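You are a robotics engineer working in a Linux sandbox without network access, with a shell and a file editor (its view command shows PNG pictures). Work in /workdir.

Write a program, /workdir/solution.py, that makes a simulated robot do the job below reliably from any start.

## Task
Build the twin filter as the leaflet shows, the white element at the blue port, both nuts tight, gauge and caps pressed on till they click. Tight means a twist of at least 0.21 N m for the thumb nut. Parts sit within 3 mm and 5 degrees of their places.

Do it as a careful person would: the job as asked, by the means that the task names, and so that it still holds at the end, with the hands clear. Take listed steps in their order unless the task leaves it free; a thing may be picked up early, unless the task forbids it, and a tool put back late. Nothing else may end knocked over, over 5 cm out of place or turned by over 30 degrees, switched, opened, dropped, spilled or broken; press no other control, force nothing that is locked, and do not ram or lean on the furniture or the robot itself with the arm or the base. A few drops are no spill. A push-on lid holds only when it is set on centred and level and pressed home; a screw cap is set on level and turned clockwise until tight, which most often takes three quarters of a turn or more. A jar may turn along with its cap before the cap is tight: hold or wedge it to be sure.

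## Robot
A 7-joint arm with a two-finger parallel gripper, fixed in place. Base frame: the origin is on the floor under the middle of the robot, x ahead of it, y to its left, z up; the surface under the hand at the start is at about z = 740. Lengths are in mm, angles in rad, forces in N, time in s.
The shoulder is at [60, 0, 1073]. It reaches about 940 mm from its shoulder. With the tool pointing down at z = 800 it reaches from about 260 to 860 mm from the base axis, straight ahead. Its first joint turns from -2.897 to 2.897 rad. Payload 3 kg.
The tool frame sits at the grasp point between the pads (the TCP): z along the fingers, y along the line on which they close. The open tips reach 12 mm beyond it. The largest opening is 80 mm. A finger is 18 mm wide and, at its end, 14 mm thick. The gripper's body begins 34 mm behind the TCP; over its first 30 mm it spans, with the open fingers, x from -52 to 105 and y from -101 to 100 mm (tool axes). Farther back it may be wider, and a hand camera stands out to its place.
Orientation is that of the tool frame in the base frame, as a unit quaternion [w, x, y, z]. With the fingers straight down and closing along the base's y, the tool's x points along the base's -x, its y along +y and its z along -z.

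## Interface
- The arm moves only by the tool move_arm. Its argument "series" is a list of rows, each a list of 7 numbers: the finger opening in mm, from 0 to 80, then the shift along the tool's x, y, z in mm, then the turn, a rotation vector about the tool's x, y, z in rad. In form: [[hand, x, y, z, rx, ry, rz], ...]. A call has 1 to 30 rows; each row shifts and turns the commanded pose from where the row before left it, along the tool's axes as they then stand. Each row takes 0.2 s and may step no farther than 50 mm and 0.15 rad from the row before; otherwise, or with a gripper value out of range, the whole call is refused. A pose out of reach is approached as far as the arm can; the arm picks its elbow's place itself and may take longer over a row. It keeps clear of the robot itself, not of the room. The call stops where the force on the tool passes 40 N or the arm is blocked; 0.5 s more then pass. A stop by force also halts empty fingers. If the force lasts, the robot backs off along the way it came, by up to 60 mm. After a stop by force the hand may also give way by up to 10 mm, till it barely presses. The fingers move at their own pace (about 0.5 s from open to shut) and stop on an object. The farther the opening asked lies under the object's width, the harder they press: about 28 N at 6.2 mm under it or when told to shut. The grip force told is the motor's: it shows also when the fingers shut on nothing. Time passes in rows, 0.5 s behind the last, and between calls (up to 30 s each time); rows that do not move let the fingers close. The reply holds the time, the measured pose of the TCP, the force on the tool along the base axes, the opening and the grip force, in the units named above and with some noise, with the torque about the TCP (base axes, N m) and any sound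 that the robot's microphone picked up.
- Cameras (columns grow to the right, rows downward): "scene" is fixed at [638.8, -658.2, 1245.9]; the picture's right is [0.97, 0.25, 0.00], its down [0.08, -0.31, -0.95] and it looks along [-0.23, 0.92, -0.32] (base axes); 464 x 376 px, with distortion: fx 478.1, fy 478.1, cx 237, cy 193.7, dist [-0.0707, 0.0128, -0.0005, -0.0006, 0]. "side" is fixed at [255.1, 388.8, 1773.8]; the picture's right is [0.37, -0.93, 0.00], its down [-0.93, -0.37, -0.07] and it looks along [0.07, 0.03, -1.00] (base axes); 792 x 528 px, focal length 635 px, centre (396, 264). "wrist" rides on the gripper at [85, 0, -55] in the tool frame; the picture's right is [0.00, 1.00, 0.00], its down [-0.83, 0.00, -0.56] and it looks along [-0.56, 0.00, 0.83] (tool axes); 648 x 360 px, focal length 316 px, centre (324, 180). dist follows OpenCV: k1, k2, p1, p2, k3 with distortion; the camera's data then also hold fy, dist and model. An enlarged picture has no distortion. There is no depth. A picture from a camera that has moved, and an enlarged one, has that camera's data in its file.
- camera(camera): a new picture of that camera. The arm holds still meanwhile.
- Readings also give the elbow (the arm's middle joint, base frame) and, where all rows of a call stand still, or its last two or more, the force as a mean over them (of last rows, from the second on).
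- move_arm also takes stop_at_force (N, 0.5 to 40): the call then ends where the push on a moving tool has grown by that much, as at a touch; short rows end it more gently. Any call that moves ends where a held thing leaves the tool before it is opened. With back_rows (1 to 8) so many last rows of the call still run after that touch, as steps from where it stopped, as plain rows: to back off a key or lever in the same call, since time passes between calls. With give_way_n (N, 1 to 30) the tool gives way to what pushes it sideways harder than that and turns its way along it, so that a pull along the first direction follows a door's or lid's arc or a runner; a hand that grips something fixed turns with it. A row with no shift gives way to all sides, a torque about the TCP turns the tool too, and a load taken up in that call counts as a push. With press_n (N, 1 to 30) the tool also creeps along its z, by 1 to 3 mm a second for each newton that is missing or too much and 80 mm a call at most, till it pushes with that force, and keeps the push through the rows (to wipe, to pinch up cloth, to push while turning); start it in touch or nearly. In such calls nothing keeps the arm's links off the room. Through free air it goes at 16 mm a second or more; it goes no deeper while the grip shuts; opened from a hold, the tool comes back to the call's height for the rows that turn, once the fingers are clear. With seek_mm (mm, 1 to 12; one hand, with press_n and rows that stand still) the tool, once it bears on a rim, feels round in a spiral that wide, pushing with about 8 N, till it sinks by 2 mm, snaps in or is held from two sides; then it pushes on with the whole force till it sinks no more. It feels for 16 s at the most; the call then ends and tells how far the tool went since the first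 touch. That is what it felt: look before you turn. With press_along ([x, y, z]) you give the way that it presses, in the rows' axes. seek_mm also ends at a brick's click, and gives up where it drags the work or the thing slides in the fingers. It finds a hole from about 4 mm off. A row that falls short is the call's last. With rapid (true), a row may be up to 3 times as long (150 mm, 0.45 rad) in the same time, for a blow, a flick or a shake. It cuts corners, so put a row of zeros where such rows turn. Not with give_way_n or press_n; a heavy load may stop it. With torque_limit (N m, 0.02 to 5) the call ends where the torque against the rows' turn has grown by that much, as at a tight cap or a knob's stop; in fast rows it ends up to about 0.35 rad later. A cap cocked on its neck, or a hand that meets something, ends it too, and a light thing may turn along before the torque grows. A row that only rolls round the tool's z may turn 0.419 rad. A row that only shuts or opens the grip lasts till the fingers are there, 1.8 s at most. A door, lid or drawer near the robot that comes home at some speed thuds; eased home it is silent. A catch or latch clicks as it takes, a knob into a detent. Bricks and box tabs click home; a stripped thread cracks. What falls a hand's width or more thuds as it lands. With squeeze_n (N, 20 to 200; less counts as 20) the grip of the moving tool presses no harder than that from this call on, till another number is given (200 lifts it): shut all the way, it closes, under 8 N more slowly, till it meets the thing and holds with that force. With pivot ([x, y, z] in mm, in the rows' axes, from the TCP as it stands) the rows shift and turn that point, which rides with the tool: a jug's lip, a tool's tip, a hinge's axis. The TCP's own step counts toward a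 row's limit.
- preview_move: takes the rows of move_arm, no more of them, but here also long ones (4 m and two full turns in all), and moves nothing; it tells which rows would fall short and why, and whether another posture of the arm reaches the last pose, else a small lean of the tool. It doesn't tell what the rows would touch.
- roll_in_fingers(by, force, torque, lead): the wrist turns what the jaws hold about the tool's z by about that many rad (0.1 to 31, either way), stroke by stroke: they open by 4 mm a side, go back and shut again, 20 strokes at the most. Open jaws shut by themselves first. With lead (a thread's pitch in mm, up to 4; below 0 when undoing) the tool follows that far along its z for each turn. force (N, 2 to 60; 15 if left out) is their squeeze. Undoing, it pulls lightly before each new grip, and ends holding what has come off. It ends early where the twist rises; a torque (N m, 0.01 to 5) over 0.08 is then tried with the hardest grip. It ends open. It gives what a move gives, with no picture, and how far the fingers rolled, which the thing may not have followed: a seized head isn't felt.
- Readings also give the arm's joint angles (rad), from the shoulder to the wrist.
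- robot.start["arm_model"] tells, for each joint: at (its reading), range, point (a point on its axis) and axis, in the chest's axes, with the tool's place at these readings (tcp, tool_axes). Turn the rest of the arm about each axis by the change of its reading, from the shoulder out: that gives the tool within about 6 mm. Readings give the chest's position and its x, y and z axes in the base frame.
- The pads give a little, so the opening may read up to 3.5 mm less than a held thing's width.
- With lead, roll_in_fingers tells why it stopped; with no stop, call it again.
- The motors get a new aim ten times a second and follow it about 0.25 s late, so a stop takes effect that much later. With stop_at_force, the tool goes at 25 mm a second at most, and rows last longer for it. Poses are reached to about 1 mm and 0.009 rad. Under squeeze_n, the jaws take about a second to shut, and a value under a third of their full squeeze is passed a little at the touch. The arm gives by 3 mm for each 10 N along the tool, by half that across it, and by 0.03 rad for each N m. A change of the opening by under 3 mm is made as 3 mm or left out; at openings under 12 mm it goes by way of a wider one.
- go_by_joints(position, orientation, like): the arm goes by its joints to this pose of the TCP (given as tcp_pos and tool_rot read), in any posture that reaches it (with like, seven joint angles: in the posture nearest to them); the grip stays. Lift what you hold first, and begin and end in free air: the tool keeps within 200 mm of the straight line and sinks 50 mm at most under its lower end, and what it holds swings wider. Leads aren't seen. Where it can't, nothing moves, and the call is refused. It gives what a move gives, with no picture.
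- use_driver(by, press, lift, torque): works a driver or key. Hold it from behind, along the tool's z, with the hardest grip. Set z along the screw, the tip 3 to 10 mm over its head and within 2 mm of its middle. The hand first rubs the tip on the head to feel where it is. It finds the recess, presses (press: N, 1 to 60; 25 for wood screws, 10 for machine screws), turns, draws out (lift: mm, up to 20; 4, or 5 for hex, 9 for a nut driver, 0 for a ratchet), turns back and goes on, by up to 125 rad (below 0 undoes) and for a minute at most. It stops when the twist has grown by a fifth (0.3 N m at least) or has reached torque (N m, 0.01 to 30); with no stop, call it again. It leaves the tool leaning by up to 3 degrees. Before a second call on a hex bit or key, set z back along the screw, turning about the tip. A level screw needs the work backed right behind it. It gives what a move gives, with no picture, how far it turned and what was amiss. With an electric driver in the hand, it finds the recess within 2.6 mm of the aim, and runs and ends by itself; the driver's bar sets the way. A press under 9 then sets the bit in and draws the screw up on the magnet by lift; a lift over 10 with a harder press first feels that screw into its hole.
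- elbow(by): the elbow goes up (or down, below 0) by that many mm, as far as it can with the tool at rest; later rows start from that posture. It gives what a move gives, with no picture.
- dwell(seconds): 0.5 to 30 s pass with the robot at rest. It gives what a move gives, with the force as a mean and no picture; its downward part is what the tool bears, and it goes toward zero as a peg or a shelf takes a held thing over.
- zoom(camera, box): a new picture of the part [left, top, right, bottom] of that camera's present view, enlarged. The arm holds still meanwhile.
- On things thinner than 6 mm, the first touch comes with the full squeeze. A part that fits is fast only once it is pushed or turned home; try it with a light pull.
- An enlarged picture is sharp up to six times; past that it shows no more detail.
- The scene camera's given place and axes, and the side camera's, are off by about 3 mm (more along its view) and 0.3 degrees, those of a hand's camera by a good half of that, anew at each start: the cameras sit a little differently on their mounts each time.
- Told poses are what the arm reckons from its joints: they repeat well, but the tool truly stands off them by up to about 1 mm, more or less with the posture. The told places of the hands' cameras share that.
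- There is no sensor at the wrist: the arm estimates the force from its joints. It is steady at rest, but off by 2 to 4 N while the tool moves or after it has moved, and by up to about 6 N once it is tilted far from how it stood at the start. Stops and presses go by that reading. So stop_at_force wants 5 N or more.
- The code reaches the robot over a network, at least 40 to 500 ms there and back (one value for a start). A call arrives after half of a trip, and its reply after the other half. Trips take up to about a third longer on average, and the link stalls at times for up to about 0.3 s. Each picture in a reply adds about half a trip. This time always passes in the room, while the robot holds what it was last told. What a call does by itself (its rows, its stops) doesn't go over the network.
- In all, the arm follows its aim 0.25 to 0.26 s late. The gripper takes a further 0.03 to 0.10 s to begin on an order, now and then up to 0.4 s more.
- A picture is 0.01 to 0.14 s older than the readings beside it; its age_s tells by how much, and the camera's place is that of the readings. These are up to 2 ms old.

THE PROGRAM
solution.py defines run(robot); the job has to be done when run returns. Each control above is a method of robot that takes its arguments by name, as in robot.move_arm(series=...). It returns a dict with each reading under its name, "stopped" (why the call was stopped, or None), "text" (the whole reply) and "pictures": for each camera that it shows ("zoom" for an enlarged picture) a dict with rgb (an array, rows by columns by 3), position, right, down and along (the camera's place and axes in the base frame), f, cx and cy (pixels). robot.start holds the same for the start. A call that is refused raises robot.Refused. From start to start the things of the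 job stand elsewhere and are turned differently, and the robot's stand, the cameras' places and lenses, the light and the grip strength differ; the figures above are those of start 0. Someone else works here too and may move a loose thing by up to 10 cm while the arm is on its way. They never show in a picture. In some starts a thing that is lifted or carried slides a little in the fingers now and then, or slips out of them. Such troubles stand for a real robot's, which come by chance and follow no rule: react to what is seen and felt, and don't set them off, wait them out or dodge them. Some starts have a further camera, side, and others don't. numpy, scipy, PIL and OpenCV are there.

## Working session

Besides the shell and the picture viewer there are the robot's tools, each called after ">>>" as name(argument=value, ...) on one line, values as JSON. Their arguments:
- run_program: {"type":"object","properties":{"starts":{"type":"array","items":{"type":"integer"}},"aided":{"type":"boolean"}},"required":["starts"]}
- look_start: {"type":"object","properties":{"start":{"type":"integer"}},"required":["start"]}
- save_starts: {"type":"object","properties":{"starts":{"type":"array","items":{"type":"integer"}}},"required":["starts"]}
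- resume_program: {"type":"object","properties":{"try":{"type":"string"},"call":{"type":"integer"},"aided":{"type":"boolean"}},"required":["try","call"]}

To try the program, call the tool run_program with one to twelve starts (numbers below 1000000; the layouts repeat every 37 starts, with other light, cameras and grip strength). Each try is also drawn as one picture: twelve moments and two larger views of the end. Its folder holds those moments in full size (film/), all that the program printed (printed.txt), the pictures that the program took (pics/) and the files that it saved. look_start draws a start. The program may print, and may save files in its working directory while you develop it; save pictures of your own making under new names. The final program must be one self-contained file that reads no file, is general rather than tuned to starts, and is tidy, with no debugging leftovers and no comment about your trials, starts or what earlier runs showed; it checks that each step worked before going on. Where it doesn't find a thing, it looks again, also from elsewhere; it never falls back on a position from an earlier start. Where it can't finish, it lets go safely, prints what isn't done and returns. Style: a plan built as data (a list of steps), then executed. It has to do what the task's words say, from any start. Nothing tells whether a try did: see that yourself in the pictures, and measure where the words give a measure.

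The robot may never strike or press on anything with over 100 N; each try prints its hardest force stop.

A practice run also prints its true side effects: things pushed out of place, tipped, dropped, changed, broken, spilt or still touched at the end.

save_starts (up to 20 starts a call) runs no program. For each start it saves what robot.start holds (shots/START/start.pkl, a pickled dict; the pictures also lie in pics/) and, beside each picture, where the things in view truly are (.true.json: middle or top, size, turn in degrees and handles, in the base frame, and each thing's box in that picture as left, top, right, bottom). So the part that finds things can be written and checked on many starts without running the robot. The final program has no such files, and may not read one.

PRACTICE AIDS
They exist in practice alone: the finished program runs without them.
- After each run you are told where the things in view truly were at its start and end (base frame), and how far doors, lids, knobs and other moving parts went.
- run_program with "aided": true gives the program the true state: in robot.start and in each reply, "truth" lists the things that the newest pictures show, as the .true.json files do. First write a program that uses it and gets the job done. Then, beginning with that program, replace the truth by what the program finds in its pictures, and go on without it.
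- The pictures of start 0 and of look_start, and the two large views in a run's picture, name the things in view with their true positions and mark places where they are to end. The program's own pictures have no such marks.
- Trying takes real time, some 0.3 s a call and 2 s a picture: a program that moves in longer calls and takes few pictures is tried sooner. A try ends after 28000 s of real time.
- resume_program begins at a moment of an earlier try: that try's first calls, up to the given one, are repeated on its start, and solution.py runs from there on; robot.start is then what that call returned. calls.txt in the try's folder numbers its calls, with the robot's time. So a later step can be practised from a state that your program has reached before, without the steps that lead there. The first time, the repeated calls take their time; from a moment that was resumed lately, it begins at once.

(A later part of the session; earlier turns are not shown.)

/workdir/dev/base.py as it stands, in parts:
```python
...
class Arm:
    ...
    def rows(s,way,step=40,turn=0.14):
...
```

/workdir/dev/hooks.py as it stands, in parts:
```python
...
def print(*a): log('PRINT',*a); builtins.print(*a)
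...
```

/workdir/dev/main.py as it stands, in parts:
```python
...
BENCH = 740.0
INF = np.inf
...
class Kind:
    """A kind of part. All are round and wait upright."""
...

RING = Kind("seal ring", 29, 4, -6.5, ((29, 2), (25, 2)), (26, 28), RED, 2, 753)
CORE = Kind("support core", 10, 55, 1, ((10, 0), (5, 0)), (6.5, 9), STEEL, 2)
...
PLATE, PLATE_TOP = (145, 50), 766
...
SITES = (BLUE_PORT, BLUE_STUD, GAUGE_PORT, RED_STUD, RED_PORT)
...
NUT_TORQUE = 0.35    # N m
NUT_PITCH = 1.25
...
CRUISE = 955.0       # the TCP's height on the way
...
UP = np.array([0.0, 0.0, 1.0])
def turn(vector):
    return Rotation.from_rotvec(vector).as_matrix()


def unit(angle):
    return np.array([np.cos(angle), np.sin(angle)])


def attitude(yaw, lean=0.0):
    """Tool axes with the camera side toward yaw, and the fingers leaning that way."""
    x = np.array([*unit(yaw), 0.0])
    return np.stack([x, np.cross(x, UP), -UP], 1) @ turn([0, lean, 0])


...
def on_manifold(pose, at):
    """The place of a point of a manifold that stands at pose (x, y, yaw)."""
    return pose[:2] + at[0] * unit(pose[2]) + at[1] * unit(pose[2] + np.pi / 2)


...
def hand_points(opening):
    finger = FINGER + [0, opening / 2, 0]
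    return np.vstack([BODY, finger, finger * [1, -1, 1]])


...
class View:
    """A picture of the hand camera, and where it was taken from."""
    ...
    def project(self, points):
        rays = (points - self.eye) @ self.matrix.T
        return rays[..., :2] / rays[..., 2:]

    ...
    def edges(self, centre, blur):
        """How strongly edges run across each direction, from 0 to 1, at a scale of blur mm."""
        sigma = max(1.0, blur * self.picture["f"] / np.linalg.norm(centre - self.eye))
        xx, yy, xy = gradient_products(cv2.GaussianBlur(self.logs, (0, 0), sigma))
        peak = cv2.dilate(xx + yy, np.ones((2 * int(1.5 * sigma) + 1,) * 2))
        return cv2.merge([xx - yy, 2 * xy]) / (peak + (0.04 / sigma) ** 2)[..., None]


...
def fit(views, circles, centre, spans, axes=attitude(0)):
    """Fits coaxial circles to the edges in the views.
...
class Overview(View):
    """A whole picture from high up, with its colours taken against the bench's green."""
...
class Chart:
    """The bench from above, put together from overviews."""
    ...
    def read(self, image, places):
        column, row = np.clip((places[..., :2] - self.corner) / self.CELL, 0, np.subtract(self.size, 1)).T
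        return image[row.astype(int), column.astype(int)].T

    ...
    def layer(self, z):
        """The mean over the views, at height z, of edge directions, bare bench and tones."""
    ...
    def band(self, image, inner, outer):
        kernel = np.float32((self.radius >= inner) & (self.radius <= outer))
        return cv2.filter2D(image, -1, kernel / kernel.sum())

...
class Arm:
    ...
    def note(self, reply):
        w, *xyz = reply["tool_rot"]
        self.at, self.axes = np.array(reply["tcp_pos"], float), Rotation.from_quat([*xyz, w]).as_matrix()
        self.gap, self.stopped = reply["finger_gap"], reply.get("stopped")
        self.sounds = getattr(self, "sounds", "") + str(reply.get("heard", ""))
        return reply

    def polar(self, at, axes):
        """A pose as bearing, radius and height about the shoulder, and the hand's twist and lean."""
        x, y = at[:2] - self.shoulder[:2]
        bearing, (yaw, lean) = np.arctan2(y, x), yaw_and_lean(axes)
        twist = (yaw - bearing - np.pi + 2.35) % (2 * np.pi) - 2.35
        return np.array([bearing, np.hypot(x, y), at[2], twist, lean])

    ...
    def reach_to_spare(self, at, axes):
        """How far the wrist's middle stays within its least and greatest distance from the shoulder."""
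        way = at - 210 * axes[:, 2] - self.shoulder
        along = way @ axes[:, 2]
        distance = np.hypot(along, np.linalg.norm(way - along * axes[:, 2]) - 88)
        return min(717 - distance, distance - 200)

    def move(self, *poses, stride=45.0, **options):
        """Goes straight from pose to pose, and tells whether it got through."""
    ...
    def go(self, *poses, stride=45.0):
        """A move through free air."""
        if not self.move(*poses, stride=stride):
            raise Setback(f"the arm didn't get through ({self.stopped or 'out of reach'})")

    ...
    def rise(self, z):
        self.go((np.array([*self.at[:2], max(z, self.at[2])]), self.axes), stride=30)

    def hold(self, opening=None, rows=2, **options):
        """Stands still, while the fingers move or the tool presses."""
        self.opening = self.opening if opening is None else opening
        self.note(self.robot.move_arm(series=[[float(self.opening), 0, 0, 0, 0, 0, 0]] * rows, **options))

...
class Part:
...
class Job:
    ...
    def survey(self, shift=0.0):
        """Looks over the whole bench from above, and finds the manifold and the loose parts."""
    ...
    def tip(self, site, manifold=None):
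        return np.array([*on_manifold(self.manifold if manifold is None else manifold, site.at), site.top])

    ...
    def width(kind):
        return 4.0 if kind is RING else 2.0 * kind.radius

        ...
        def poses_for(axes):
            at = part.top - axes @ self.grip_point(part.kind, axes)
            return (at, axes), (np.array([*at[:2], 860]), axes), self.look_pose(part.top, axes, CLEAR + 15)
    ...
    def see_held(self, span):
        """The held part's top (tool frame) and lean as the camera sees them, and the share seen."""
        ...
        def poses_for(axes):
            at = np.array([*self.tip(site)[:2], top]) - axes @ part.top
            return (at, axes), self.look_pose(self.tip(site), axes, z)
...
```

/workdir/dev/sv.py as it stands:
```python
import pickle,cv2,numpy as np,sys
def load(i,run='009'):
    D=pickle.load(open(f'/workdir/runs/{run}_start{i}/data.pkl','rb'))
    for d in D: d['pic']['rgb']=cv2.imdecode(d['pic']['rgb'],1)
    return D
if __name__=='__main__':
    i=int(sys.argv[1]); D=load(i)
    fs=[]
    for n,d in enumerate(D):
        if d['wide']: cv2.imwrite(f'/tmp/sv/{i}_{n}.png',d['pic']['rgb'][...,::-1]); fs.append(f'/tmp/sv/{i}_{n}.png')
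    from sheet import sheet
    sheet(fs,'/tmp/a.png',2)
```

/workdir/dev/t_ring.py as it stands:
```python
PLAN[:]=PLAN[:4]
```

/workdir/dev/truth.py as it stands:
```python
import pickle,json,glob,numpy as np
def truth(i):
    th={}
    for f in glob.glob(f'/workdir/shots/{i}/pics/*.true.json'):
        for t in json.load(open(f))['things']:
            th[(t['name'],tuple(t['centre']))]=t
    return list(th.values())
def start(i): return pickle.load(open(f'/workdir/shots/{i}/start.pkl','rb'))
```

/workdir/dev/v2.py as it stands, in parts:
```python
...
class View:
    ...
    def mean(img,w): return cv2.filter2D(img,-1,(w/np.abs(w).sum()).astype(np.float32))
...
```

View /workdir/runs/011_start5/film.png

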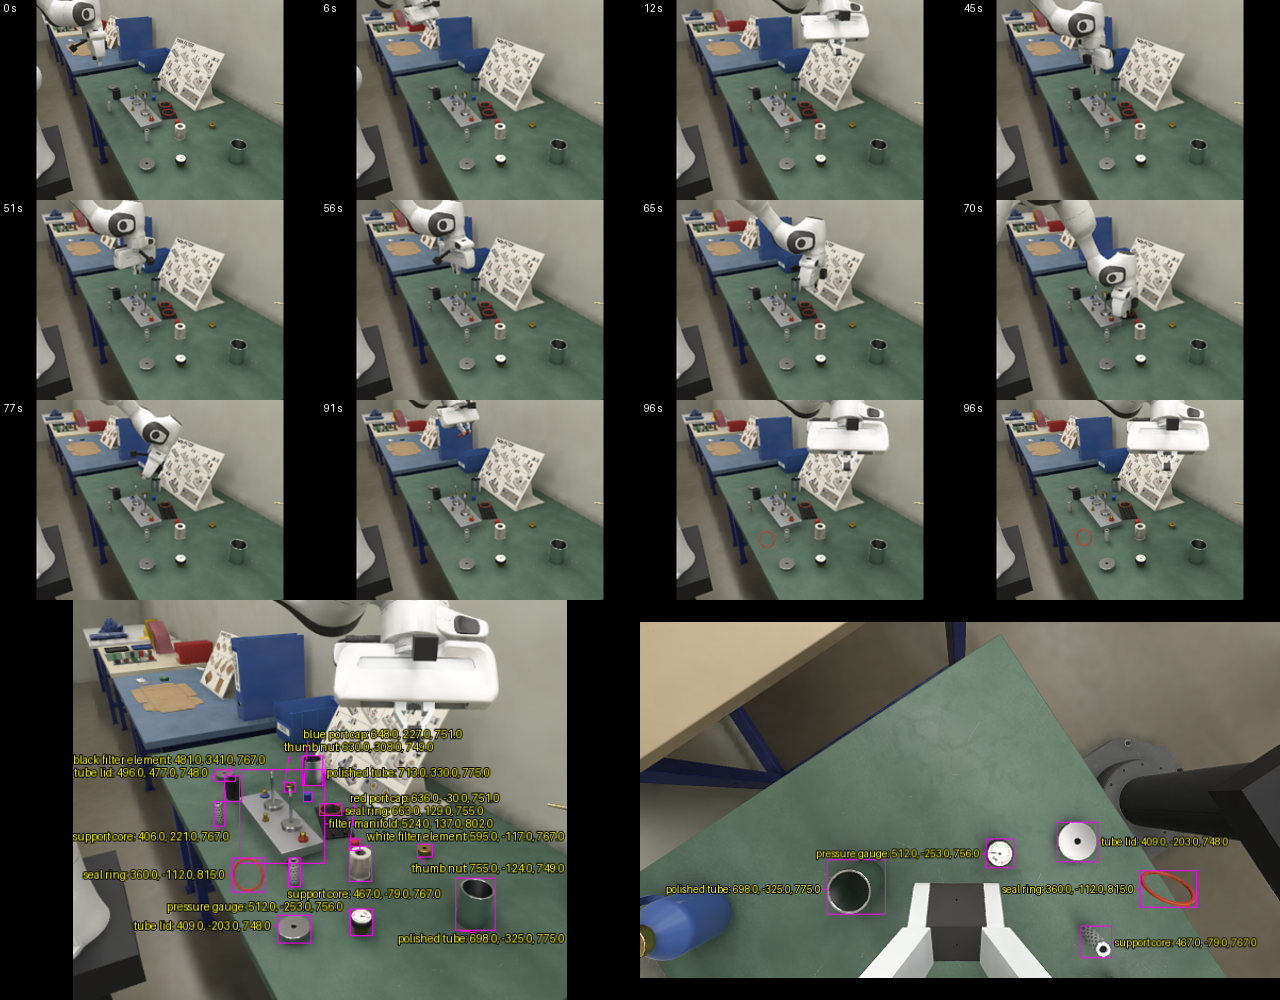

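```bash
cd /workdir/dev && cat > q1.py <<'E'
from main import *
import pickle
np.set_printoptions(precision=1,suppress=True)
F=pickle.load(open('../runs/011_start5/fits.pkl','rb'))
f=[f for f in F if f['who']=='find'][-1]; R=f['tools'][0]; m=np.array([524.2,136.05,4.70]); p=np.array([530.3,162.7,821.8])
for s in SITES: print(s.name,(np.array([*on_manifold(m,s.at),s.top])-p)@R)
ims=[cv2.imdecode(f['pics'][0]['rgb'],1) for f in F if f['who'] in('find','see_held')]
cv2.imwrite('/tmp/a.png',np.vstack([np.hstack([cv2.resize(i,(500,278)) for i in ims[k:k+3]]) for k in(0,3)])[...,::-1])
E
python3 q1.py
```

```text
blue port [19.5 80.7 53.2]
stud at the blue port [ 29.   27.1 -31. ]
gauge port [ -4.4 -41.5  40. ]
stud at the red port [-22.  -66.  -59.8]
red port [ -89.9 -119.1   -8.6]
```

View /tmp/a.png

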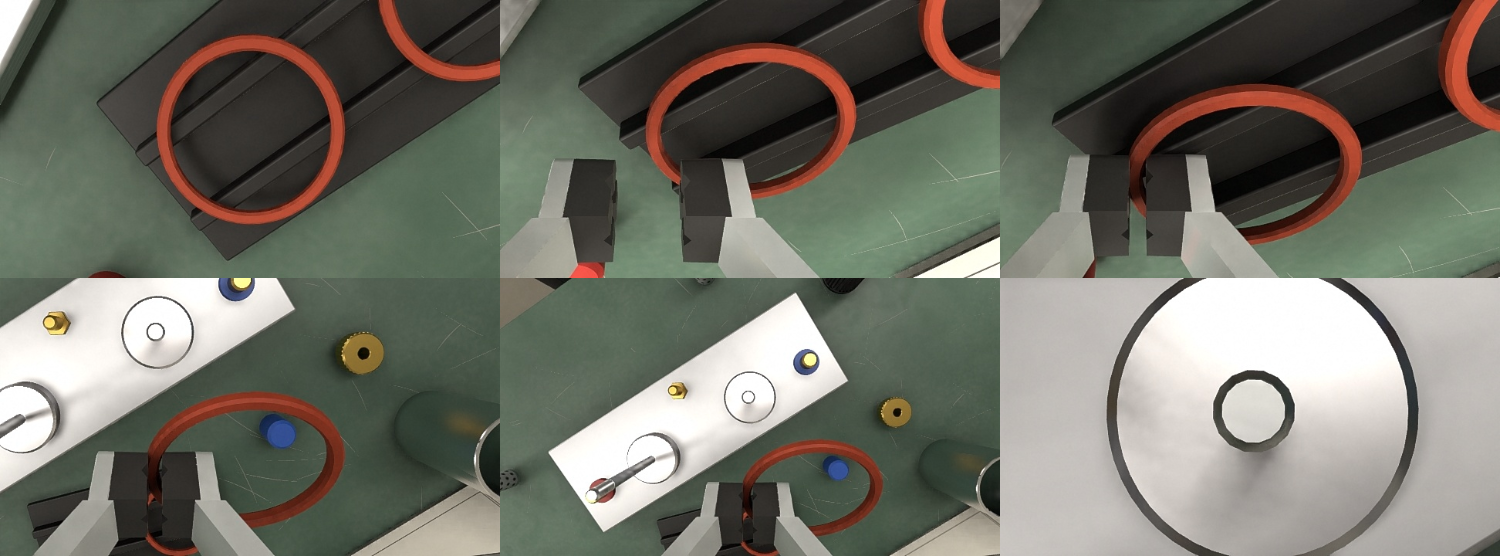

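```bash
cd /workdir/dev && cat > ed.py <<'E'
s=open('/workdir/dev/main.py').read()
def rep(a,b):
    global s
    assert s.count(a)==1,(s.count(a),a); s=s.replace(a,b)
def between(a,b,new):
    global s
    assert s.count(a)==1,(s.count(a),a); i=s.index(a); j=s.index(b,i); s=s[:i]+new+s[j:]
def save(): open('/workdir/dev/main.py','w').write(s)
E
python3 - <<'E'
import ed; from ed import rep,between,save
rep('RING = Kind("seal ring", 29, 4, -6.5, ((29, 2), (25, 2)),','RING = Kind("seal ring", 29, 4, -4.5, ((27, 2),),')
rep("RING_LEAN = 0.52 ","RING_LEAN = 0.6  ")
rep('''def gradient_products(image):''','''    def cord(self, centre):
        """The same for the middle line of a red cord as thick as a seal ring's."""
        sigma = 1.5 * self.picture["f"] / np.linalg.norm(centre - self.eye)
        red = cv2.GaussianBlur(np.clip((self.logs[..., 0] - self.logs[..., 1] - 0.3) * 5, 0, 1), (0, 0), sigma)
        xx, yy, xy = (cv2.Sobel(red, -1, *order) / 4 for order in ((2, 0), (0, 2), (1, 1)))
        return cv2.merge([yy - xx, -2 * xy]) * sigma ** 2 / 0.45


def gradient_products(image):''')
ed.s=ed.s.replace('''[..., None]


    def cord''','''[..., None]

    def cord''')
rep('''            seen = cv2.remap(view.edges(centre, blur), pixels''','''            field = view.cord(centre) if circles is RING.circles else view.edges(centre, blur)
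            seen = cv2.remap(field, pixels''')
rep('''        for radius, _ in kind.circles:
            ring = np.exp(-(self.radius - radius) ** 2 / 2)
            ring /= ring.sum() * len(kind.circles)
''','''        radii = (25, 29) if kind is RING else [radius for radius, _ in kind.circles]
        for radius in radii:
            ring = np.exp(-(self.radius - radius) ** 2 / 2)
            ring /= ring.sum() * len(radii)
''')
rep('''    def manifold(self):
''','''    def rails(self, ring):
        """The direction of the black rack under a ring, or None where it lies on the bench."""
        _, bare, tones = self.layer(RING.foot - 8)
        rack = np.uint8((bare < 0.5) & ((tones[..., 0] < -0.2) | (tones[..., 2] > 0.2)))
        labels = cv2.connectedComponents(cv2.morphologyEx(rack, cv2.MORPH_OPEN, np.ones((21, 21))))[1]
        label = self.read(labels, ring)
        if not label:
            return None
        _, sides, angle = cv2.minAreaRect(cv2.findNonZero(np.uint8(labels == label)))
        return np.radians(angle + 90 * (sides[0] < sides[1]))

    def manifold(self):
''')
# arm
rep('''        self.note(robot.start)
        self.opening''','''        self.sounds = ""
        self.note(robot.start)
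        self.aimed = self.axes       # the commanded attitude, along which the rows are counted
        self.opening''')
rep('''.matrix @ self.axes
        self.sounds = ""
''','''.matrix @ self.axes
''')
rep('''self.sounds = getattr(self, "sounds", "") + str(reply.get("heard", ""))''','''self.sounds += str(reply.get("heard", ""))''')
between("        at, axes, rows = self.at, self.axes, []","    def go(self",'''        at, axes, rows = self.at, self.aimed, []
        for goal, goal_axes in poses:
            spin = Rotation.from_matrix(axes.T @ goal_axes).as_rotvec()
            count = int(np.ceil(max(1, np.linalg.norm(goal - at) / stride, np.linalg.norm(spin) / 0.14)))
            for _ in range(count):
                rows.append([float(v) for v in (self.opening, *((goal - at) / count @ axes), *(spin / count))])
                axes = axes @ turn(spin / count)
            at = goal
        for first in range(0, len(rows), 30):
            self.note(self.robot.move_arm(series=rows[first:first + 30], **options))
            if self.stopped:
                break
        off = Rotation.from_matrix(axes.T @ self.axes).as_rotvec()
        self.aimed = axes @ turn(off * (0.3 if np.linalg.norm(off) < 0.02 else 1))
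        return not self.stopped and np.linalg.norm(self.at - at) < 6 + 0.25 * len(rows)

''')
between("    def room(self, points, posts):","    # -------------------------------------------------------------- taking",'''    def gaps(self, at, axes, hand, posts):
        """What the hand has to spare in a pose: to each post, to the scenery and in its reach."""
        points = at + hand @ axes.T
        aside = np.linalg.norm(points[:, None, :2] - posts[:, :2], axis=2) - posts[:, 2]
        above = points[:, None, 2] - posts[:, 3]
        gaps = np.where((aside > 0) & (above > 0), np.hypot(aside, above), np.maximum(aside, above))
        heights = self.chart.read(self.heights, points)
        over = (points[:, 2] - heights) * np.where(heights > BENCH, 0.5, 4.0)
        return [*gaps.min(0), over.min(), self.arm.reach_to_spare(at, axes)]

    def best_attitude(self, poses_for, opening, lean, but=None, across=None):
        """The attitude with most room in all the poses that poses_for gives for it, and that room.

        With across, the fingers have to close along that direction.
        """
        arm, hand = self.arm, hand_points(opening)
        place = poses_for(attitude(0, lean))[0][0]
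        posts = self.posts(but)
        posts = posts[np.linalg.norm(posts[:, :2] - place[:2], axis=1) < 240]
        now = arm.polar(arm.at, arm.axes)[3]
        options = []
        for yaw in np.arange(0, 2 * np.pi, 0.07) if across is None else (across + np.pi / 2, across - np.pi / 2):
            axes = attitude(yaw, lean)
            poses = poses_for(axes)
            twists = [arm.polar(*pose)[3] for pose in poses]
            if arm.TWISTS[0] < min(twists) and max(twists) < arm.TWISTS[1]:
                gaps = np.min([self.gaps(*pose, hand, posts) for pose in poses], 0)
                over_scenery = (self.chart.read(self.heights, poses[0][0] + hand @ axes.T) > BENCH).mean()
                cost = (np.maximum(12 - gaps, 0) ** 2).sum() + 30 * over_scenery + abs(twists[0] - now)
                options.append((cost, gaps.min(), axes))
        _, room, axes = min(options, key=lambda option: option[0], default=(INF, -INF, attitude(0)))
        return axes, room

''')
rep("for site in SITES]\n        posts += [(*self.tip(step","for site in SITES if site is not but]\n        posts += [(*self.tip(step")
rep('''        options = []
        for lean in (0.0, 0.35, 0.55, 0.75):
            options.append(self.best_attitude(poses_for, self.width(part.kind) + 12, lean, part))
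''','''        options = []
        ways = [(0.0, part.rails)] * (part.rails is not None) + [(lean, None) for lean in (0.0, 0.35, 0.55, 0.75)]
        for lean, across in ways:
            options.append(self.best_attitude(poses_for, self.width(part.kind) + 12, lean, part, across))
''')
rep('''    lean: float = 0.0         # while''','''    rails: float = None       # for a ring on its rack: the direction of the rails
    lean: float = 0.0         # while''')
rep("parts.append(Part(kind, top))","parts.append(Part(kind, top, self.chart.rails(top) if kind is RING else None))")
rep("        axes, _ = self.best_attitude(poses_for, self.width(part.kind) + 9, lean)\n","        axes, _ = self.best_attitude(poses_for, self.width(part.kind) + 9, lean, site)\n")
rep('''            arm.go((at + 7 * UP, axes), stride=15)
            if not arm.move((at - 2 * UP, axes), stride=1.5, stop_at_force=5):
                at[2] = max(at[2], arm.at[2] + 0.5)
            arm.go((at, axes))
''','''            arm.go((at + 9 * UP, axes), stride=15)
            arm.move((at, axes), stride=1.5, stop_at_force=5)
''')
rep('''        top = PLATE_TOP + 7.5 + 27 * np.sin(tilt)
''','''        top = PLATE_TOP + 8.5 + 27 * np.sin(tilt)
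''')
rep('''        part.first_seen = self.see_held(2)
''','''        part.first_seen = self.see_held(2) if kind is not RING else (part.top, part.lean)
''')
rep("(np.linalg.norm(slide) > 1.2 or abs(tilt) > 0.06)","(np.linalg.norm(slide) > 1.2 or abs(tilt) > 0.06 or part.kind is RING)")
rep('''                if not job.held:
                    job.arm.hold(min(80, job.arm.gap + 10))
                job.arm.rise(CRUISE)
                job.arm.opening = 0
                job.survey()
''','''                if not job.held:
                    job.arm.hold(min(80, job.arm.gap + 10))
                job.arm.rise(CRUISE)
                if not job.held:
                    job.arm.opening = 0
                    job.survey()
''')
rep("arm.note(arm.robot.roll_in_fingers(by=31, torque=NUT_TORQUE, lead=NUT_PITCH))\n","arm.note(arm.robot.roll_in_fingers(by=31, torque=NUT_TORQUE, lead=NUT_PITCH))\n            arm.aimed = arm.axes\n")
save()
E
cat > q2.py <<'E'
from main import *
import pickle,time
from sv import load
from truth import truth
np.set_printoptions(precision=2,suppress=True)
F=pickle.load(open('../runs/011_start5/fits.pkl','rb'))
for f in F:
    if f['who']!='survey' and f['circles'][0][0]==29:
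        V=[View({**p,'rgb':cv2.imdecode(p['rgb'],1)},R,f['mount']) for p,R in zip(f['pics'],f['tools'])]
        t=time.time(); sp=f['spans'] if f['who']=='find' else (8,0,8,7); o=fit(V,RING.circles,f['centre'],sp,f['axes']); print(f['who'],(o[0]-f['centre'])@f['axes'],o[1:],round(time.time()-t,2))
for i in (0,3,4,5,8,9,11,13,14,17):
    c=Chart([Overview(d['pic'],d['R'],np.zeros(6)) for d in load(i) if d['wide']]); T=[t for t in truth(i) if t['name']=='seal ring']
    d=np.subtract(T[0]['centre'],T[1]['centre']); r=c.rails(np.array(T[0]['centre'])); print(i,r and round((np.degrees(r-np.arctan2(d[1],d[0]))+90)%180-90,1),end='; ')
E
python3 q2.py
```

```text
find [-0.2 -1.   0. ] (np.float64(0.0), np.float64(0.6714951594415343)) 0.03
find [1.  0.6 0. ] (np.float64(0.0), np.float64(0.5350413127903834)) 0.02
see_held [-4.8 -0.   3.2] (np.float64(-0.014814814814814815), np.float64(0.4885943729924596)) 0.12
see_held [-4.   0.   3.8] (np.float64(-0.022222222222222227), np.float64(0.4640004370937095)) 0.09
0 -0.2; 3 0.2; 4 0.7; 5 0.2; 8 -0.1; 9 0.5; 11 84.1; 13 -0.3; 14 -0.7; 17 0.0; 
```

```bash
cd /workdir/dev && cat > q2.py <<'E'
from main import *
import pickle,time
np.set_printoptions(precision=2,suppress=True,linewidth=200)
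F=pickle.load(open('../runs/011_start5/fits.pkl','rb')); ims=[]
for f in F:
    if f['who']!='survey' and f['circles'][0][0]==29:
        V=[View({**p,'rgb':cv2.imdecode(p['rgb'],1)},R,f['mount']) for p,R in zip(f['pics'],f['tools'])]; v=V[0]
        if not ims:
            a=np.linspace(0,6.28,90); c=f['out'][0]
            for r in np.arange(23,31,.5):
                u=v.project(c+np.c_[r*unit(a).T,a*0-2]); print(r,round(float(cv2.remap(v.logs[...,0]-v.logs[...,1],u[None].astype(np.float32),None,1).mean()),2),end='; ')
        sp=f['spans'] if f['who']=='find' else (8,0,8,7); o=fit(V,RING.circles,f['centre'],sp,f['axes'])
        im=v.picture['rgb'].copy(); a=np.linspace(0,6.28,60)
        for c,t,col in((f['centre'],0,(0,255,0)),(o[0],o[1],(0,255,255))):
            for u in v.project(c+np.c_[27*unit(a).T,a*0+2]@(f['axes']@turn([0,t,0])).T): cv2.circle(im,tuple(np.int32(u).tolist()),1,col,-1)
        fl=v.cord(f['centre']); ims.append(np.hstack([im,np.dstack([np.clip(np.linalg.norm(fl,axis=2)*200,0,255).astype(np.uint8)]*3)]))
cv2.imwrite('/tmp/a.png',np.vstack([ims[0],ims[3]])[...,::-1])
E
python3 q2.py
```

```text
23.0 0.05; 23.5 0.09; 24.0 0.21; 24.5 0.46; 25.0 0.72; 25.5 0.8; 26.0 0.79; 26.5 0.77; 27.0 0.78; 27.5 0.78; 28.0 0.77; 28.5 0.81; 29.0 0.62; 29.5 0.36; 30.0 0.06; 30.5 0.03; 
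```

View /tmp/a.png

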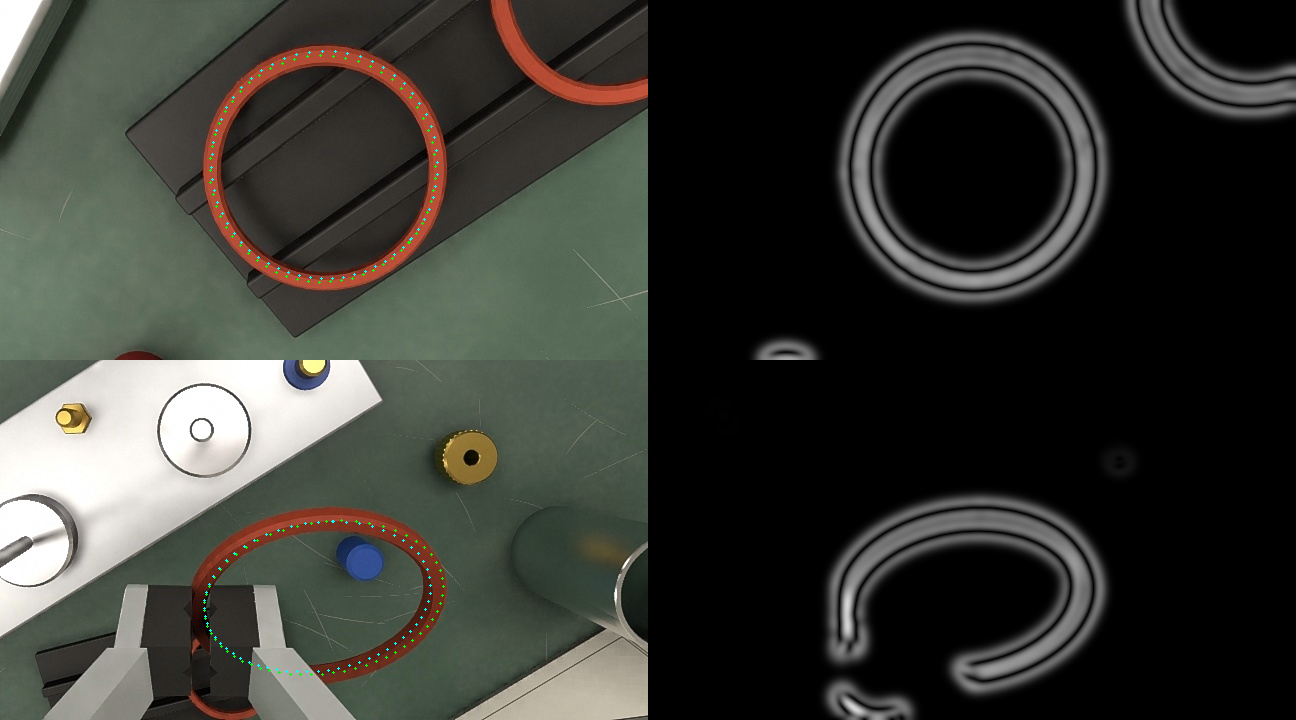

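```bash
cd /workdir/dev && python3 - <<'E'
import ed; from ed import rep,between,save
rep('sigma = 1.5 * self.picture["f"]','sigma = 2.3 * self.picture["f"]')
between("    def rails(self, ring):","    def manifold(self):",'''    def rails(self, ring):
        """The direction of the rack under a ring, or None where the ring lies on the bench."""
        edges, bare, _ = self.layer(RING.foot - 5)
        if self.read(self.band(bare, 0, 20), ring) > 0.5:
            return None
        best = (0, None)
        strip = np.mgrid[-25:106:3, -46:47].reshape(2, -1).T      # the rack runs on to one side of the ring
        for angle in np.radians(np.arange(0, 360, 6)):
            field = self.read(edges, on_manifold(np.array([*ring[:2], angle]), strip.T[..., None])).mean(0)
            best = max(best, (-field @ unit(2 * angle), np.arctan2(-field[1], -field[0]) / 2))
        return best[1]

''')
rep("        return image[row.astype(int), column.astype(int)].T","        return image[row.astype(int), column.astype(int)]")
rep('''        return np.array([0.0, 27.0 if kind is RING else 0.0, 0.0]) - kind.grip * np.array([0, 0, 1.0])''','''        return np.array([0.0, 26.5 if kind is RING else 0.0, -kind.grip])''')
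rep("(span, 0, span, part.kind.radius * span / 30),","(span, 2.4 * (part.kind is RING), span, part.kind.radius * span / 30),")
save()
E
cat > q2.py <<'E'
from main import *
import pickle,time
from sv import load
from truth import truth
np.set_printoptions(precision=2,suppress=True)
F=pickle.load(open('../runs/011_start5/fits.pkl','rb'))
for f in F:
    if f['who']!='survey' and f['circles'][0][0]==29:
        V=[View({**p,'rgb':cv2.imdecode(p['rgb'],1)},R,f['mount']) for p,R in zip(f['pics'],f['tools'])]
        t=time.time(); sp=f['spans'] if f['who']=='find' else (8,3.2,8,7); o=fit(V,RING.circles,f['centre'],sp,f['axes']); print(f['who'],(o[0]-f['centre'])@f['axes'],o[1:],round(time.time()-t,2))
for i in (0,3,4,5,8,9,11,13,14,17):
    c=Chart([Overview(d['pic'],d['R'],np.zeros(6)) for d in load(i) if d['wide']]); T=[t for t in truth(i) if t['name']=='seal ring']
    d=np.subtract(T[0]['centre'],T[1]['centre'])
    for k in(0,1): r=c.rails(np.array(T[k]['centre'])); print(i,r and round((np.degrees(r-np.arctan2(d[1],d[0]))+90)%180-90,1),end='; ')
E
python3 q2.py
```

```text
find [ 0.2 -0.4  0. ] (np.float64(0.0), np.float64(1.0108395417736076)) 0.03
find [ 0.2 -0.4  0. ] (np.float64(0.0), np.float64(0.8410299365378971)) 0.02Traceback (most recent call last):
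  File "/workdir/dev/q2.py", line 10, in <module>
    t=time.time(); sp=f['spans'] if f['who']=='find' else (8,3.2,8,7); o=fit(V,RING.circles,f['centre'],sp,f['axes']); print(f['who'],(o[0]-f['centre'])@f['axes'],o[1:],round(time.time()-t,2))
                                                                         ~~~^^^^^^^^^^^^^^^^^^^^^^^^^^^^^^^^^^^^^^^^^
  File "/workdir/dev/main.py", line 235, in fit
    seen = cv2.remap(field, pixels.astype(np.float32), None, cv2.INTER_LINEAR)
cv2.error: OpenCV(4.12.0) /io/opencv/modules/imgproc/src/imgwarp.cpp:1713: error: (-215:Assertion failed) dst.cols < SHRT_MAX && dst.rows < SHRT_MAX && src.cols < SHRT_MAX && src.rows < SHRT_MAX in function 'remap'
```

```bash
cd /workdir/dev && python3 - <<'E'
import ed; from ed import rep,between,save
rep('''    best, spans = np.zeros(4), np.array(spans, float)
    for step, blur in ((0.8, 0.5), (0.2, 0.15)):
''','''    best, spans, share = np.zeros(4), np.array(spans, float), 0
    for step in (1.6, 0.5, 0.2) if circles is RING.circles else (0.8, 0.2):
''')
rep("view.edges(centre, blur)\n            seen","view.edges(centre, 0.65 * step)\n            seen")
rep('''np.minimum(spans, 1.0)
        if step > 0.5:
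            share = scores.max() / len(views)
''','''np.minimum(spans, 1.25 * step)
        share = max(share, scores.max() / len(views))
''')
save()
E
python3 q2.py
```

```text
find [ 0.2 -0.3  0. ] (np.float64(0.0), np.float64(1.0268697566156344)) 0.05
find [ 0.2 -0.5  0. ] (np.float64(0.0), np.float64(0.8469938016317672)) 0.04
see_held [-1.1 -1.1  0.8] (np.float64(-0.018518518518518517), np.float64(0.7758801885805798)) 0.21
see_held [-0.8 -1.6  1. ] (np.float64(-0.018518518518518517), np.float64(0.8116545786872632)) 0.16
0 -0.8; 0 1.0; 3 -0.0; 3 -0.1; 4 -1.1; 4 -0.1; 5 0.3; 5 -0.4; 8 0.3; 8 1.7; 9 -0.4; 9 -0.3; 11 0.2; 11 0.2; 13 0.1; 13 0.3; 14 0.2; 14 -0.6; 17 -0.8; 17 -0.1; 
```

```bash
cd /workdir/dev && echo "PLAN[:]=PLAN[:2]; TRIES=2" > t_ring.py && cat main.py hooks.py t_ring.py > ../solution.py
```

```text
(no output)
```

>>> run_program(starts=[0,5,2,8], aided=true)

```text
start 0: the program ran to its end; ended at 132 s after 78 calls; force stops 0; side effects: none; picture: runs/012_start0/film.png
truly, at the start (base frame, mm): filter manifold middle [310.0, 423.0, 802.0], turned -45.0 degrees; seal ring middle [414.0, 590.0, 755.0], turned -52.0 degrees; support core middle [216.0, 308.0, 767.0], turned -69.0 degrees; white filter element middle [439.0, 272.0, 767.0], turned -27.0 degrees; polished tube middle [148.0, 436.0, 775.0], turned -123.0 degrees; tube lid middle [16.0, 565.0, 748.0], turned 36.0 degrees; seal ring middle [462.0, 529.0, 755.0], turned -52.0 degrees; support core middle [449.0, 166.0, 767.0], turned 115.0 degrees; black filter element middle [172.0, 610.0, 767.0], turned 28.0 degrees; polished tube middle [547.0, 301.0, 775.0], turned 160.0 degrees; tube lid middle [302.0, 222.0, 748.0], turned 88.0 degrees; thumb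 nut middle [298.0, 618.0, 749.0], turned -25.0 degrees; blue port cap middle [367.0, 650.0, 751.0], turned 63.0 degrees; thumb nut middle [589.0, 430.0, 749.0], turned -79.0 degrees; red port cap middle [553.0, 498.0, 751.0], turned 36.0 degrees; pressure gauge middle [636.0, 474.0, 756.0], turned -23.0 degrees
truly, at the end (base frame, mm): filter manifold middle [310.0, 423.0, 802.0], turned -45.0 degrees; seal ring middle [356.0, 392.0, 768.0], turned -78.0 degrees; support core middle [216.0, 308.0, 767.0], turned -69.0 degrees; white filter element middle [439.0, 272.0, 767.0], turned -27.0 degrees; polished tube middle [148.0, 436.0, 775.0], turned -123.0 degrees; tube lid middle [16.0, 565.0, 748.0], turned 36.0 degrees; seal ring middle [279.0, 470.0, 768.0], turned -41.0 degrees; support core middle [449.0, 166.0, 767.0], turned 115.0 degrees; black filter element middle [172.0, 610.0, 767.0], turned 28.0 degrees; polished tube middle [547.0, 301.0, 775.0], turned 160.0 degrees; tube lid middle [302.0, 222.0, 748.0], turned 88.0 degrees; thumb nut middle [298.0, 618.0, 749.0], turned -25.0 degrees; blue port cap middle [367.0, 650.0, 751.0], turned 63.0 degrees; thumb nut middle [589.0, 430.0, 749.0], turned -79.0 degrees; red port cap middle [553.0, 498.0, 751.0], turned 36.0 degrees; pressure gauge middle [636.0, 474.0, 756.0], turned -23.0 degrees

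start 5: the program crashed; ended at 133 s after 80 calls; force stops 0; side effects: tf seal1 is still touched; picture: runs/012_start5/film.png
truly, at the start (base frame, mm): filter manifold middle [524.0, 137.0, 802.0], turned -91.0 degrees; seal ring middle [664.0, 131.0, 755.0], turned -107.0 degrees; support core middle [406.0, 221.0, 767.0], turned 2.0 degrees; white filter element middle [595.0, -117.0, 767.0], turned 120.0 degrees; polished tube middle [713.0, 330.0, 775.0], turned 18.0 degrees; tube lid middle [496.0, 477.0, 748.0], turned -12.0 degrees; seal ring middle [640.0, 56.0, 755.0], turned -107.0 degrees; support core middle [467.0, -79.0, 767.0], turned 36.0 degrees; black filter element middle [481.0, 341.0, 767.0], turned -32.0 degrees; polished tube middle [698.0, -325.0, 775.0], turned 119.0 degrees; tube lid middle [409.0, -203.0, 748.0], turned 41.0 degrees; thumb nut middle [630.0, 308.0, 749.0], turned -116.0 degrees; blue port cap middle [648.0, 227.0, 751.0], turned -1.0 degrees; thumb nut middle [755.0, -124.0, 749.0], turned 49.0 degrees; red port cap middle [636.0, -30.0, 751.0], turned 132.0 degrees; pressure gauge middle [512.0, -253.0, 756.0], turned 105.0 degrees
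truly, at the end (base frame, mm): filter manifold middle [524.0, 137.0, 802.0], turned -91.0 degrees; seal ring middle [537.0, 191.0, 768.0], turned -126.0 degrees; support core middle [406.0, 221.0, 767.0], turned 2.0 degrees; white filter element middle [595.0, -117.0, 767.0], turned 120.0 degrees; polished tube middle [713.0, 330.0, 775.0], turned 18.0 degrees; tube lid middle [496.0, 477.0, 748.0], turned -12.0 degrees; seal ring middle [531.0, 81.0, 936.0], turned -81.0 degrees; support core middle [467.0, -79.0, 767.0], turned 36.0 degrees; black filter element middle [481.0, 341.0, 767.0], turned -32.0 degrees; polished tube middle [698.0, -325.0, 775.0], turned 119.0 degrees; tube lid middle [409.0, -203.0, 748.0], turned 41.0 degrees; thumb nut middle [630.0, 308.0, 749.0], turned -116.0 degrees; blue port cap middle [648.0, 227.0, 751.0], turned -1.0 degrees; thumb nut middle [755.0, -124.0, 749.0], turned 49.0 degrees; red port cap middle [636.0, -30.0, 751.0], turned 132.0 degrees; pressure gauge middle [512.0, -253.0, 756.0], turned 105.0 degrees
seal ring: the ring doesn't go down the stud
seal ring: the ring doesn't go down the stud
Traceback (most recent call last):
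  File "solution.py", line 890, in run
    job.perform(step)
    ~~~~~~~~~~~^^^^^^
  File "solution.py", line 941, in g
    t0=_time.process_time(); r=f(s,*a,**k); after(s,r,_time.process_time()-t0,*a); return r
                               ~^^^^^^^^^^
  File "solution.py", line 878, in perform
    getattr(self, step.action)(step)
    ~~~~~~~~~~~~~~~~~~~~~~~~~~^^^^^^
  File "solution.py", line 846, in hook_on
    raise Setback("the ring doesn't go down the stud")
<run_path>.Setback: the ring doesn't go down the stud

During handling of the above exception, another exception occurred:

Traceback (most recent call last):
  File "solution.py", line 952, in run
    try: _run(_Robot(robot))
         ~~~~^^^^^^^^^^^^^^^
  File "solution.py", line 896, in run
    job.arm.rise(CRUISE)
    ~~~~~~~~~~~~^^^^^^^^
  File "solution.py", line 476, in rise
    self.go((np.array([*self.at[:2], max(z, self.at[2])]), self.axes), stride=30)
    ~~~~~~~^^^^^^^^^^^^^^^^^^^^^^^^^^^^^^^^^^^^^^^^^^^^^^^^^^^^^^^^^^^^^^^^^^^^^^
  File "solution.py", line 452, in go
    raise Setback(f"the arm didn't get through ({self.stopped or 'out of reach'})")
<run_path>.Setback: the arm didn't get through (out of reach)

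start 2: the program ran to its end; ended at 131 s after 79 calls; force stops 0; side effects: none; picture: runs/012_start2/film.png
truly, at the start (base frame, mm): filter manifold middle [414.0, 462.0, 802.0], turned -44.0 degrees; seal ring middle [508.0, 618.0, 755.0], turned -46.0 degrees; support core middle [493.0, 540.0, 767.0], turned -45.0 degrees; white filter element middle [533.0, 266.0, 767.0], turned 86.0 degrees; polished tube middle [92.0, 660.0, 775.0], turned -46.0 degrees; tube lid middle [320.0, 389.0, 748.0], turned -143.0 degrees; seal ring middle [563.0, 562.0, 755.0], turned -46.0 degrees; support core middle [621.0, 431.0, 767.0], turned -36.0 degrees; black filter element middle [228.0, 605.0, 767.0], turned 119.0 degrees; polished tube middle [388.0, 332.0, 775.0], turned -40.0 degrees; tube lid middle [778.0, 309.0, 748.0], turned 90.0 degrees; thumb nut middle [256.0, 687.0, 749.0], turned -129.0 degrees; blue port cap middle [418.0, 677.0, 751.0], turned -157.0 degrees; thumb nut middle [709.0, 465.0, 749.0], turned 132.0 degrees; red port cap middle [576.0, 470.0, 751.0], turned -180.0 degrees; pressure gauge middle [586.0, 356.0, 756.0], turned 58.0 degrees
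truly, at the end (base frame, mm): filter manifold middle [414.0, 462.0, 802.0], turned -44.0 degrees; seal ring middle [383.0, 509.0, 768.0], turned -74.0 degrees; support core middle [493.0, 540.0, 767.0], turned -45.0 degrees; white filter element middle [533.0, 266.0, 767.0], turned 86.0 degrees; polished tube middle [92.0, 660.0, 775.0], turned -46.0 degrees; tube lid middle [320.0, 389.0, 748.0], turned -143.0 degrees; seal ring middle [462.0, 433.0, 768.0], turned -43.0 degrees; support core middle [621.0, 431.0, 767.0], turned -36.0 degrees; black filter element middle [228.0, 605.0, 767.0], turned 119.0 degrees; polished tube middle [388.0, 332.0, 775.0], turned -40.0 degrees; tube lid middle [778.0, 309.0, 748.0], turned 90.0 degrees; thumb nut middle [256.0, 687.0, 749.0], turned -129.0 degrees; blue port cap middle [418.0, 677.0, 751.0], turned -157.0 degrees; thumb nut middle [709.0, 465.0, 749.0], turned 132.0 degrees; red port cap middle [576.0, 470.0, 751.0], turned -180.0 degrees; pressure gauge middle [586.0, 356.0, 756.0], turned 58.0 degrees

start 8: the program ran to its end; ended at 127 s after 80 calls; force stops 0; side effects: none; picture: runs/012_start8/film.png
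truly, at the start (base frame, mm): filter manifold middle [387.0, -253.0, 802.0], turned -131.0 degrees; seal ring middle [530.0, -361.0, 755.0], turned -118.0 degrees; support core middle [660.0, -56.0, 767.0], turned -65.0 degrees; white filter element middle [155.0, -327.0, 767.0], turned 151.0 degrees; polished tube middle [753.0, -92.0, 775.0], turned -3.0 degrees; tube lid middle [560.0, -84.0, 748.0], turned -157.0 degrees; seal ring middle [493.0, -430.0, 755.0], turned -118.0 degrees; support core middle [465.0, -508.0, 767.0], turned 156.0 degrees; black filter element middle [467.0, 2.0, 767.0], turned 75.0 degrees; polished tube middle [265.0, -472.0, 775.0], turned 125.0 degrees; tube lid middle [94.0, -389.0, 748.0], turned -49.0 degrees; thumb nut middle [634.0, -297.0, 749.0], turned 35.0 degrees; blue port cap middle [516.0, -261.0, 751.0], turned -35.0 degrees; thumb nut middle [293.0, -633.0, 749.0], turned 35.0 degrees; red port cap middle [364.0, -501.0, 751.0], turned 81.0 degrees; pressure gauge middle [217.0, -712.0, 756.0], turned -11.0 degrees
truly, at the end (base frame, mm): filter manifold middle [387.0, -253.0, 802.0], turned -131.0 degrees; seal ring middle [360.0, -302.0, 768.0], turned -106.0 degrees; support core middle [660.0, -56.0, 767.0], turned -65.0 degrees; white filter element middle [155.0, -327.0, 767.0], turned 151.0 degrees; polished tube middle [753.0, -92.0, 775.0], turned -3.0 degrees; tube lid middle [560.0, -84.0, 748.0], turned -157.0 degrees; seal ring middle [431.0, -219.0, 768.0], turned -17.0 degrees; support core middle [465.0, -508.0, 767.0], turned 156.0 degrees; black filter element middle [467.0, 2.0, 767.0], turned 75.0 degrees; polished tube middle [265.0, -472.0, 775.0], turned 125.0 degrees; tube lid middle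 [94.0, -389.0, 748.0], turned -49.0 degrees; thumb nut middle [634.0, -297.0, 749.0], turned 35.0 degrees; blue port cap middle [516.0, -261.0, 751.0], turned -35.0 degrees; thumb nut middle [293.0, -633.0, 749.0], turned 35.0 degrees; red port cap middle [364.0, -501.0, 751.0], turned 81.0 degrees; pressure gauge middle [217.0, -712.0, 756.0], turned -11.0 degrees
```

```bash
cd /workdir && cut -c1-170 runs/012_start5/log.txt | head -50; grep -h "HOME\|PRINT\|cal \|Error" runs/012*/log.txt
```

```text
  63.7 cal [525.35 136.45   4.71] -> [524.03 136.07   4.7 ] [ 0.11  1.11 -1.77  1.75  0.19  0.4 ] truth d [-0.03  0.93] z [740.0, 863.0] tilt 0
  63.7 survey cpu 27.7 15 [('red cap', 636, -31), ('white e', 595, -119), ('seal ri', 640, 55), ('seal ri', 664, 130), ('thumb n', 630, 307), ('blue ca', 646, 226), ('tub
  63.7 STEP #37 seal ring stud at the blue port
  63.7   att twist/lean [572.36  -0.38   0.  ] room 1.7 cpu 0.0
  63.7   att twist/lean [559.54  -1.04   0.  ] room 12.3 cpu 1.4
  63.7   att twist/lean [631.6    2.58   0.  ] room 16.2 cpu 0.0
  76.2    fit find (27, 2) d [-0.7  0.3  0. ] tilt 0.000 share 1.04
  78.3    fit find (27, 2) d [0.3 0.  0. ] tilt 0.000 share 0.86
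  81.5    #44 move {'stop_at_force': 5} [671.8 154.9 760.9] F [0.1, 0.3, 1.0] gap 16.0  
  83.0    #45 move  [671.7 155.  760.9] F [0.0, -0.1, 0.9] gap 4.2  
  83.0   grasped [-0.14 26.5   3.9 ] seen [-0.14 26.5   3.9 ] truth d [-0.35  0.15] z [754.0, 758.0] tilt 1
  83.8   att twist/lean [533.77   2.18   0.6 ] room 11.8 cpu 0.8
  87.5    fit see_held (27, 2) d [-2.09 -0.85 -0.32] tilt -0.007 share 0.79
  87.5   held [-1.44 28.3   3.4 ] 0.01 top z 909.9 truth d [1.25 0.44] z [891.0, 928.0] tilt 35
  87.5    fit find (22.5, 86) d [0. 0. 0.] tilt 0.000 share 0.72
  87.5    fit find (3, 0) d [0.  0.2 0. ] tilt 0.000 share 0.71
  94.4    #52 move {'stop_at_force': 9} [545.6 218.8 792.5] F [-3.0, 0.0, 1.3] gap 4.3  
  95.6    #53 move  [545.6 218.8 792.4] F [-1.4, -0.5, 0.8] gap 13.3  
 100.0    fit check_home (27, 2) d [-0.3  0.   1.2] tilt 0.000 share 0.80
 100.0   HOME seal ring truth d [0.2 0. ] z [766.0, 770.0] tilt 0
 100.0 STEP #58 seal ring stud at the red port
 100.0   att twist/lean [593.83   2.68   0.  ] room 34.5 cpu 0.0
 102.6    fit find (27, 2) d [-0.3 -0.8  0. ] tilt 0.000 share 1.04
 104.7    fit find (27, 2) d [0.  0.2 0. ] tilt 0.000 share 0.87
 107.9    #64 move {'stop_at_force': 5} [648.3  78.8 760.9] F [0.1, -0.5, 1.7] gap 16.3  
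 109.2    #65 move  [648.4  78.8 761. ] F [0.1, -0.7, 1.6] gap 4.5  
 109.2   grasped [-0.25 26.5   3.94] seen [-0.25 26.5   3.94] truth d [0.25 0.24] z [753.0, 758.0] tilt 0
 110.0   att twist/lean [483.39   2.99   0.6 ] room 11.8 cpu 0.7
 114.4    fit see_held (27, 2) d [-1.28 -1.19 -0.33] tilt 0.000 share 0.80
 114.4   held [-1.55 27.6   3.44] 0.00 top z 910.0 truth d [1.45 1.38] z [891.0, 928.0] tilt 34
 114.4    fit find (22.5, 86) d [-0.2 -0.2  0. ] tilt 0.000 share 0.74
 114.4    fit find (3, 0) d [0. 0. 0.] tilt 0.000 share 0.78
 120.6    #72 move {'stop_at_force': 9} [526.  108.4 817.7] F [-1.2, 0.3, 1.6] gap 4.5  
 120.6 PRINT seal ring: the ring doesn't go down the stud
 122.9 STEP #73 seal ring stud at the red port
 122.9   att twist/lean [482.86   3.06   0.6 ] room 12.2 cpu 0.9
 125.7    fit see_held (27, 2) d [ 0.38  0.86 -0.02] tilt 0.000 share 0.79
 125.7   held [-1.15 26.8   3.74] 0.00 top z 909.1 truth d [1.9  1.27] z [890.0, 927.0] tilt 34
 125.7    fit find (22.5, 86) d [ 0.2 -0.2  0. ] tilt 0.000 share 0.73
 125.7    fit find (3, 0) d [0.  0.2 0. ] tilt 0.000 share 0.73
 131.0    #79 move {'stop_at_force': 9} [523.1 106.6 827.3] F [-1.4, -0.2, 0.0] gap 4.5  
 131.0 PRINT seal ring: the ring doesn't go down the stud
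 132.9 Traceback (most recent call last):
  File "solution.py", line 890, in run
    job.perform(step)
    ~~~~~~~~~~~^^^^^^
  File "solution.py", line 941, in g
    t0=_time.process_time(); r=f(s,*a,**k); after(s,r,_time.process_time()-t0,*a); return r
                               ~^^^^^^^^^^
  File "solution.py", line 878, in perform
  71.2 cal [310.75 423.15   5.48] -> [310.38 422.79   5.5 ] [ 1.17 -1.05 -4.51 -0.13 -3.1  -0.13] truth d [-0.38  0.21] z [740.0, 863.0] tilt 0
 102.4   NOT HOME seal ring truth d [-0.88 -0.2 ] z [766.0, 770.0] tilt 0
 129.8   NOT HOME seal ring truth d [-1.72 -0.47] z [766.0, 770.0] tilt 0
  63.9 cal [410.25 463.65   5.52] -> [413.59 462.3    5.52] [ 0.02  0.75  2.23  2.31 -1.27  0.64] truth d [ 0.41 -0.3 ] z [740.0, 863.0] tilt 0
 100.9   HOME seal ring truth d [0.85 0.  ] z [766.0, 770.0] tilt 0
 129.4   HOME seal ring truth d [0.37 0.14] z [766.0, 770.0] tilt 0
  63.7 cal [525.35 136.45   4.71] -> [524.03 136.07   4.7 ] [ 0.11  1.11 -1.77  1.75  0.19  0.4 ] truth d [-0.03  0.93] z [740.0, 863.0] tilt 0
 100.0   HOME seal ring truth d [0.2 0. ] z [766.0, 770.0] tilt 0
 120.6 PRINT seal ring: the ring doesn't go down the stud
 131.0 PRINT seal ring: the ring doesn't go down the stud
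  67.2 cal [ 385.95 -252.25    4.01] -> [ 386.19 -252.76    4.01] [-1.7   0.07 -0.13  2.22 -0.45 -0.31] truth d [ 0.81 -0.24] z [740.0, 863.0] tilt 0
  99.3   NOT HOME seal ring truth d [-0.12 -0.2 ] z [766.0, 770.0] tilt 0
 124.7   HOME seal ring truth d [0.27 0.59] z [766.0, 770.0] tilt 0
```

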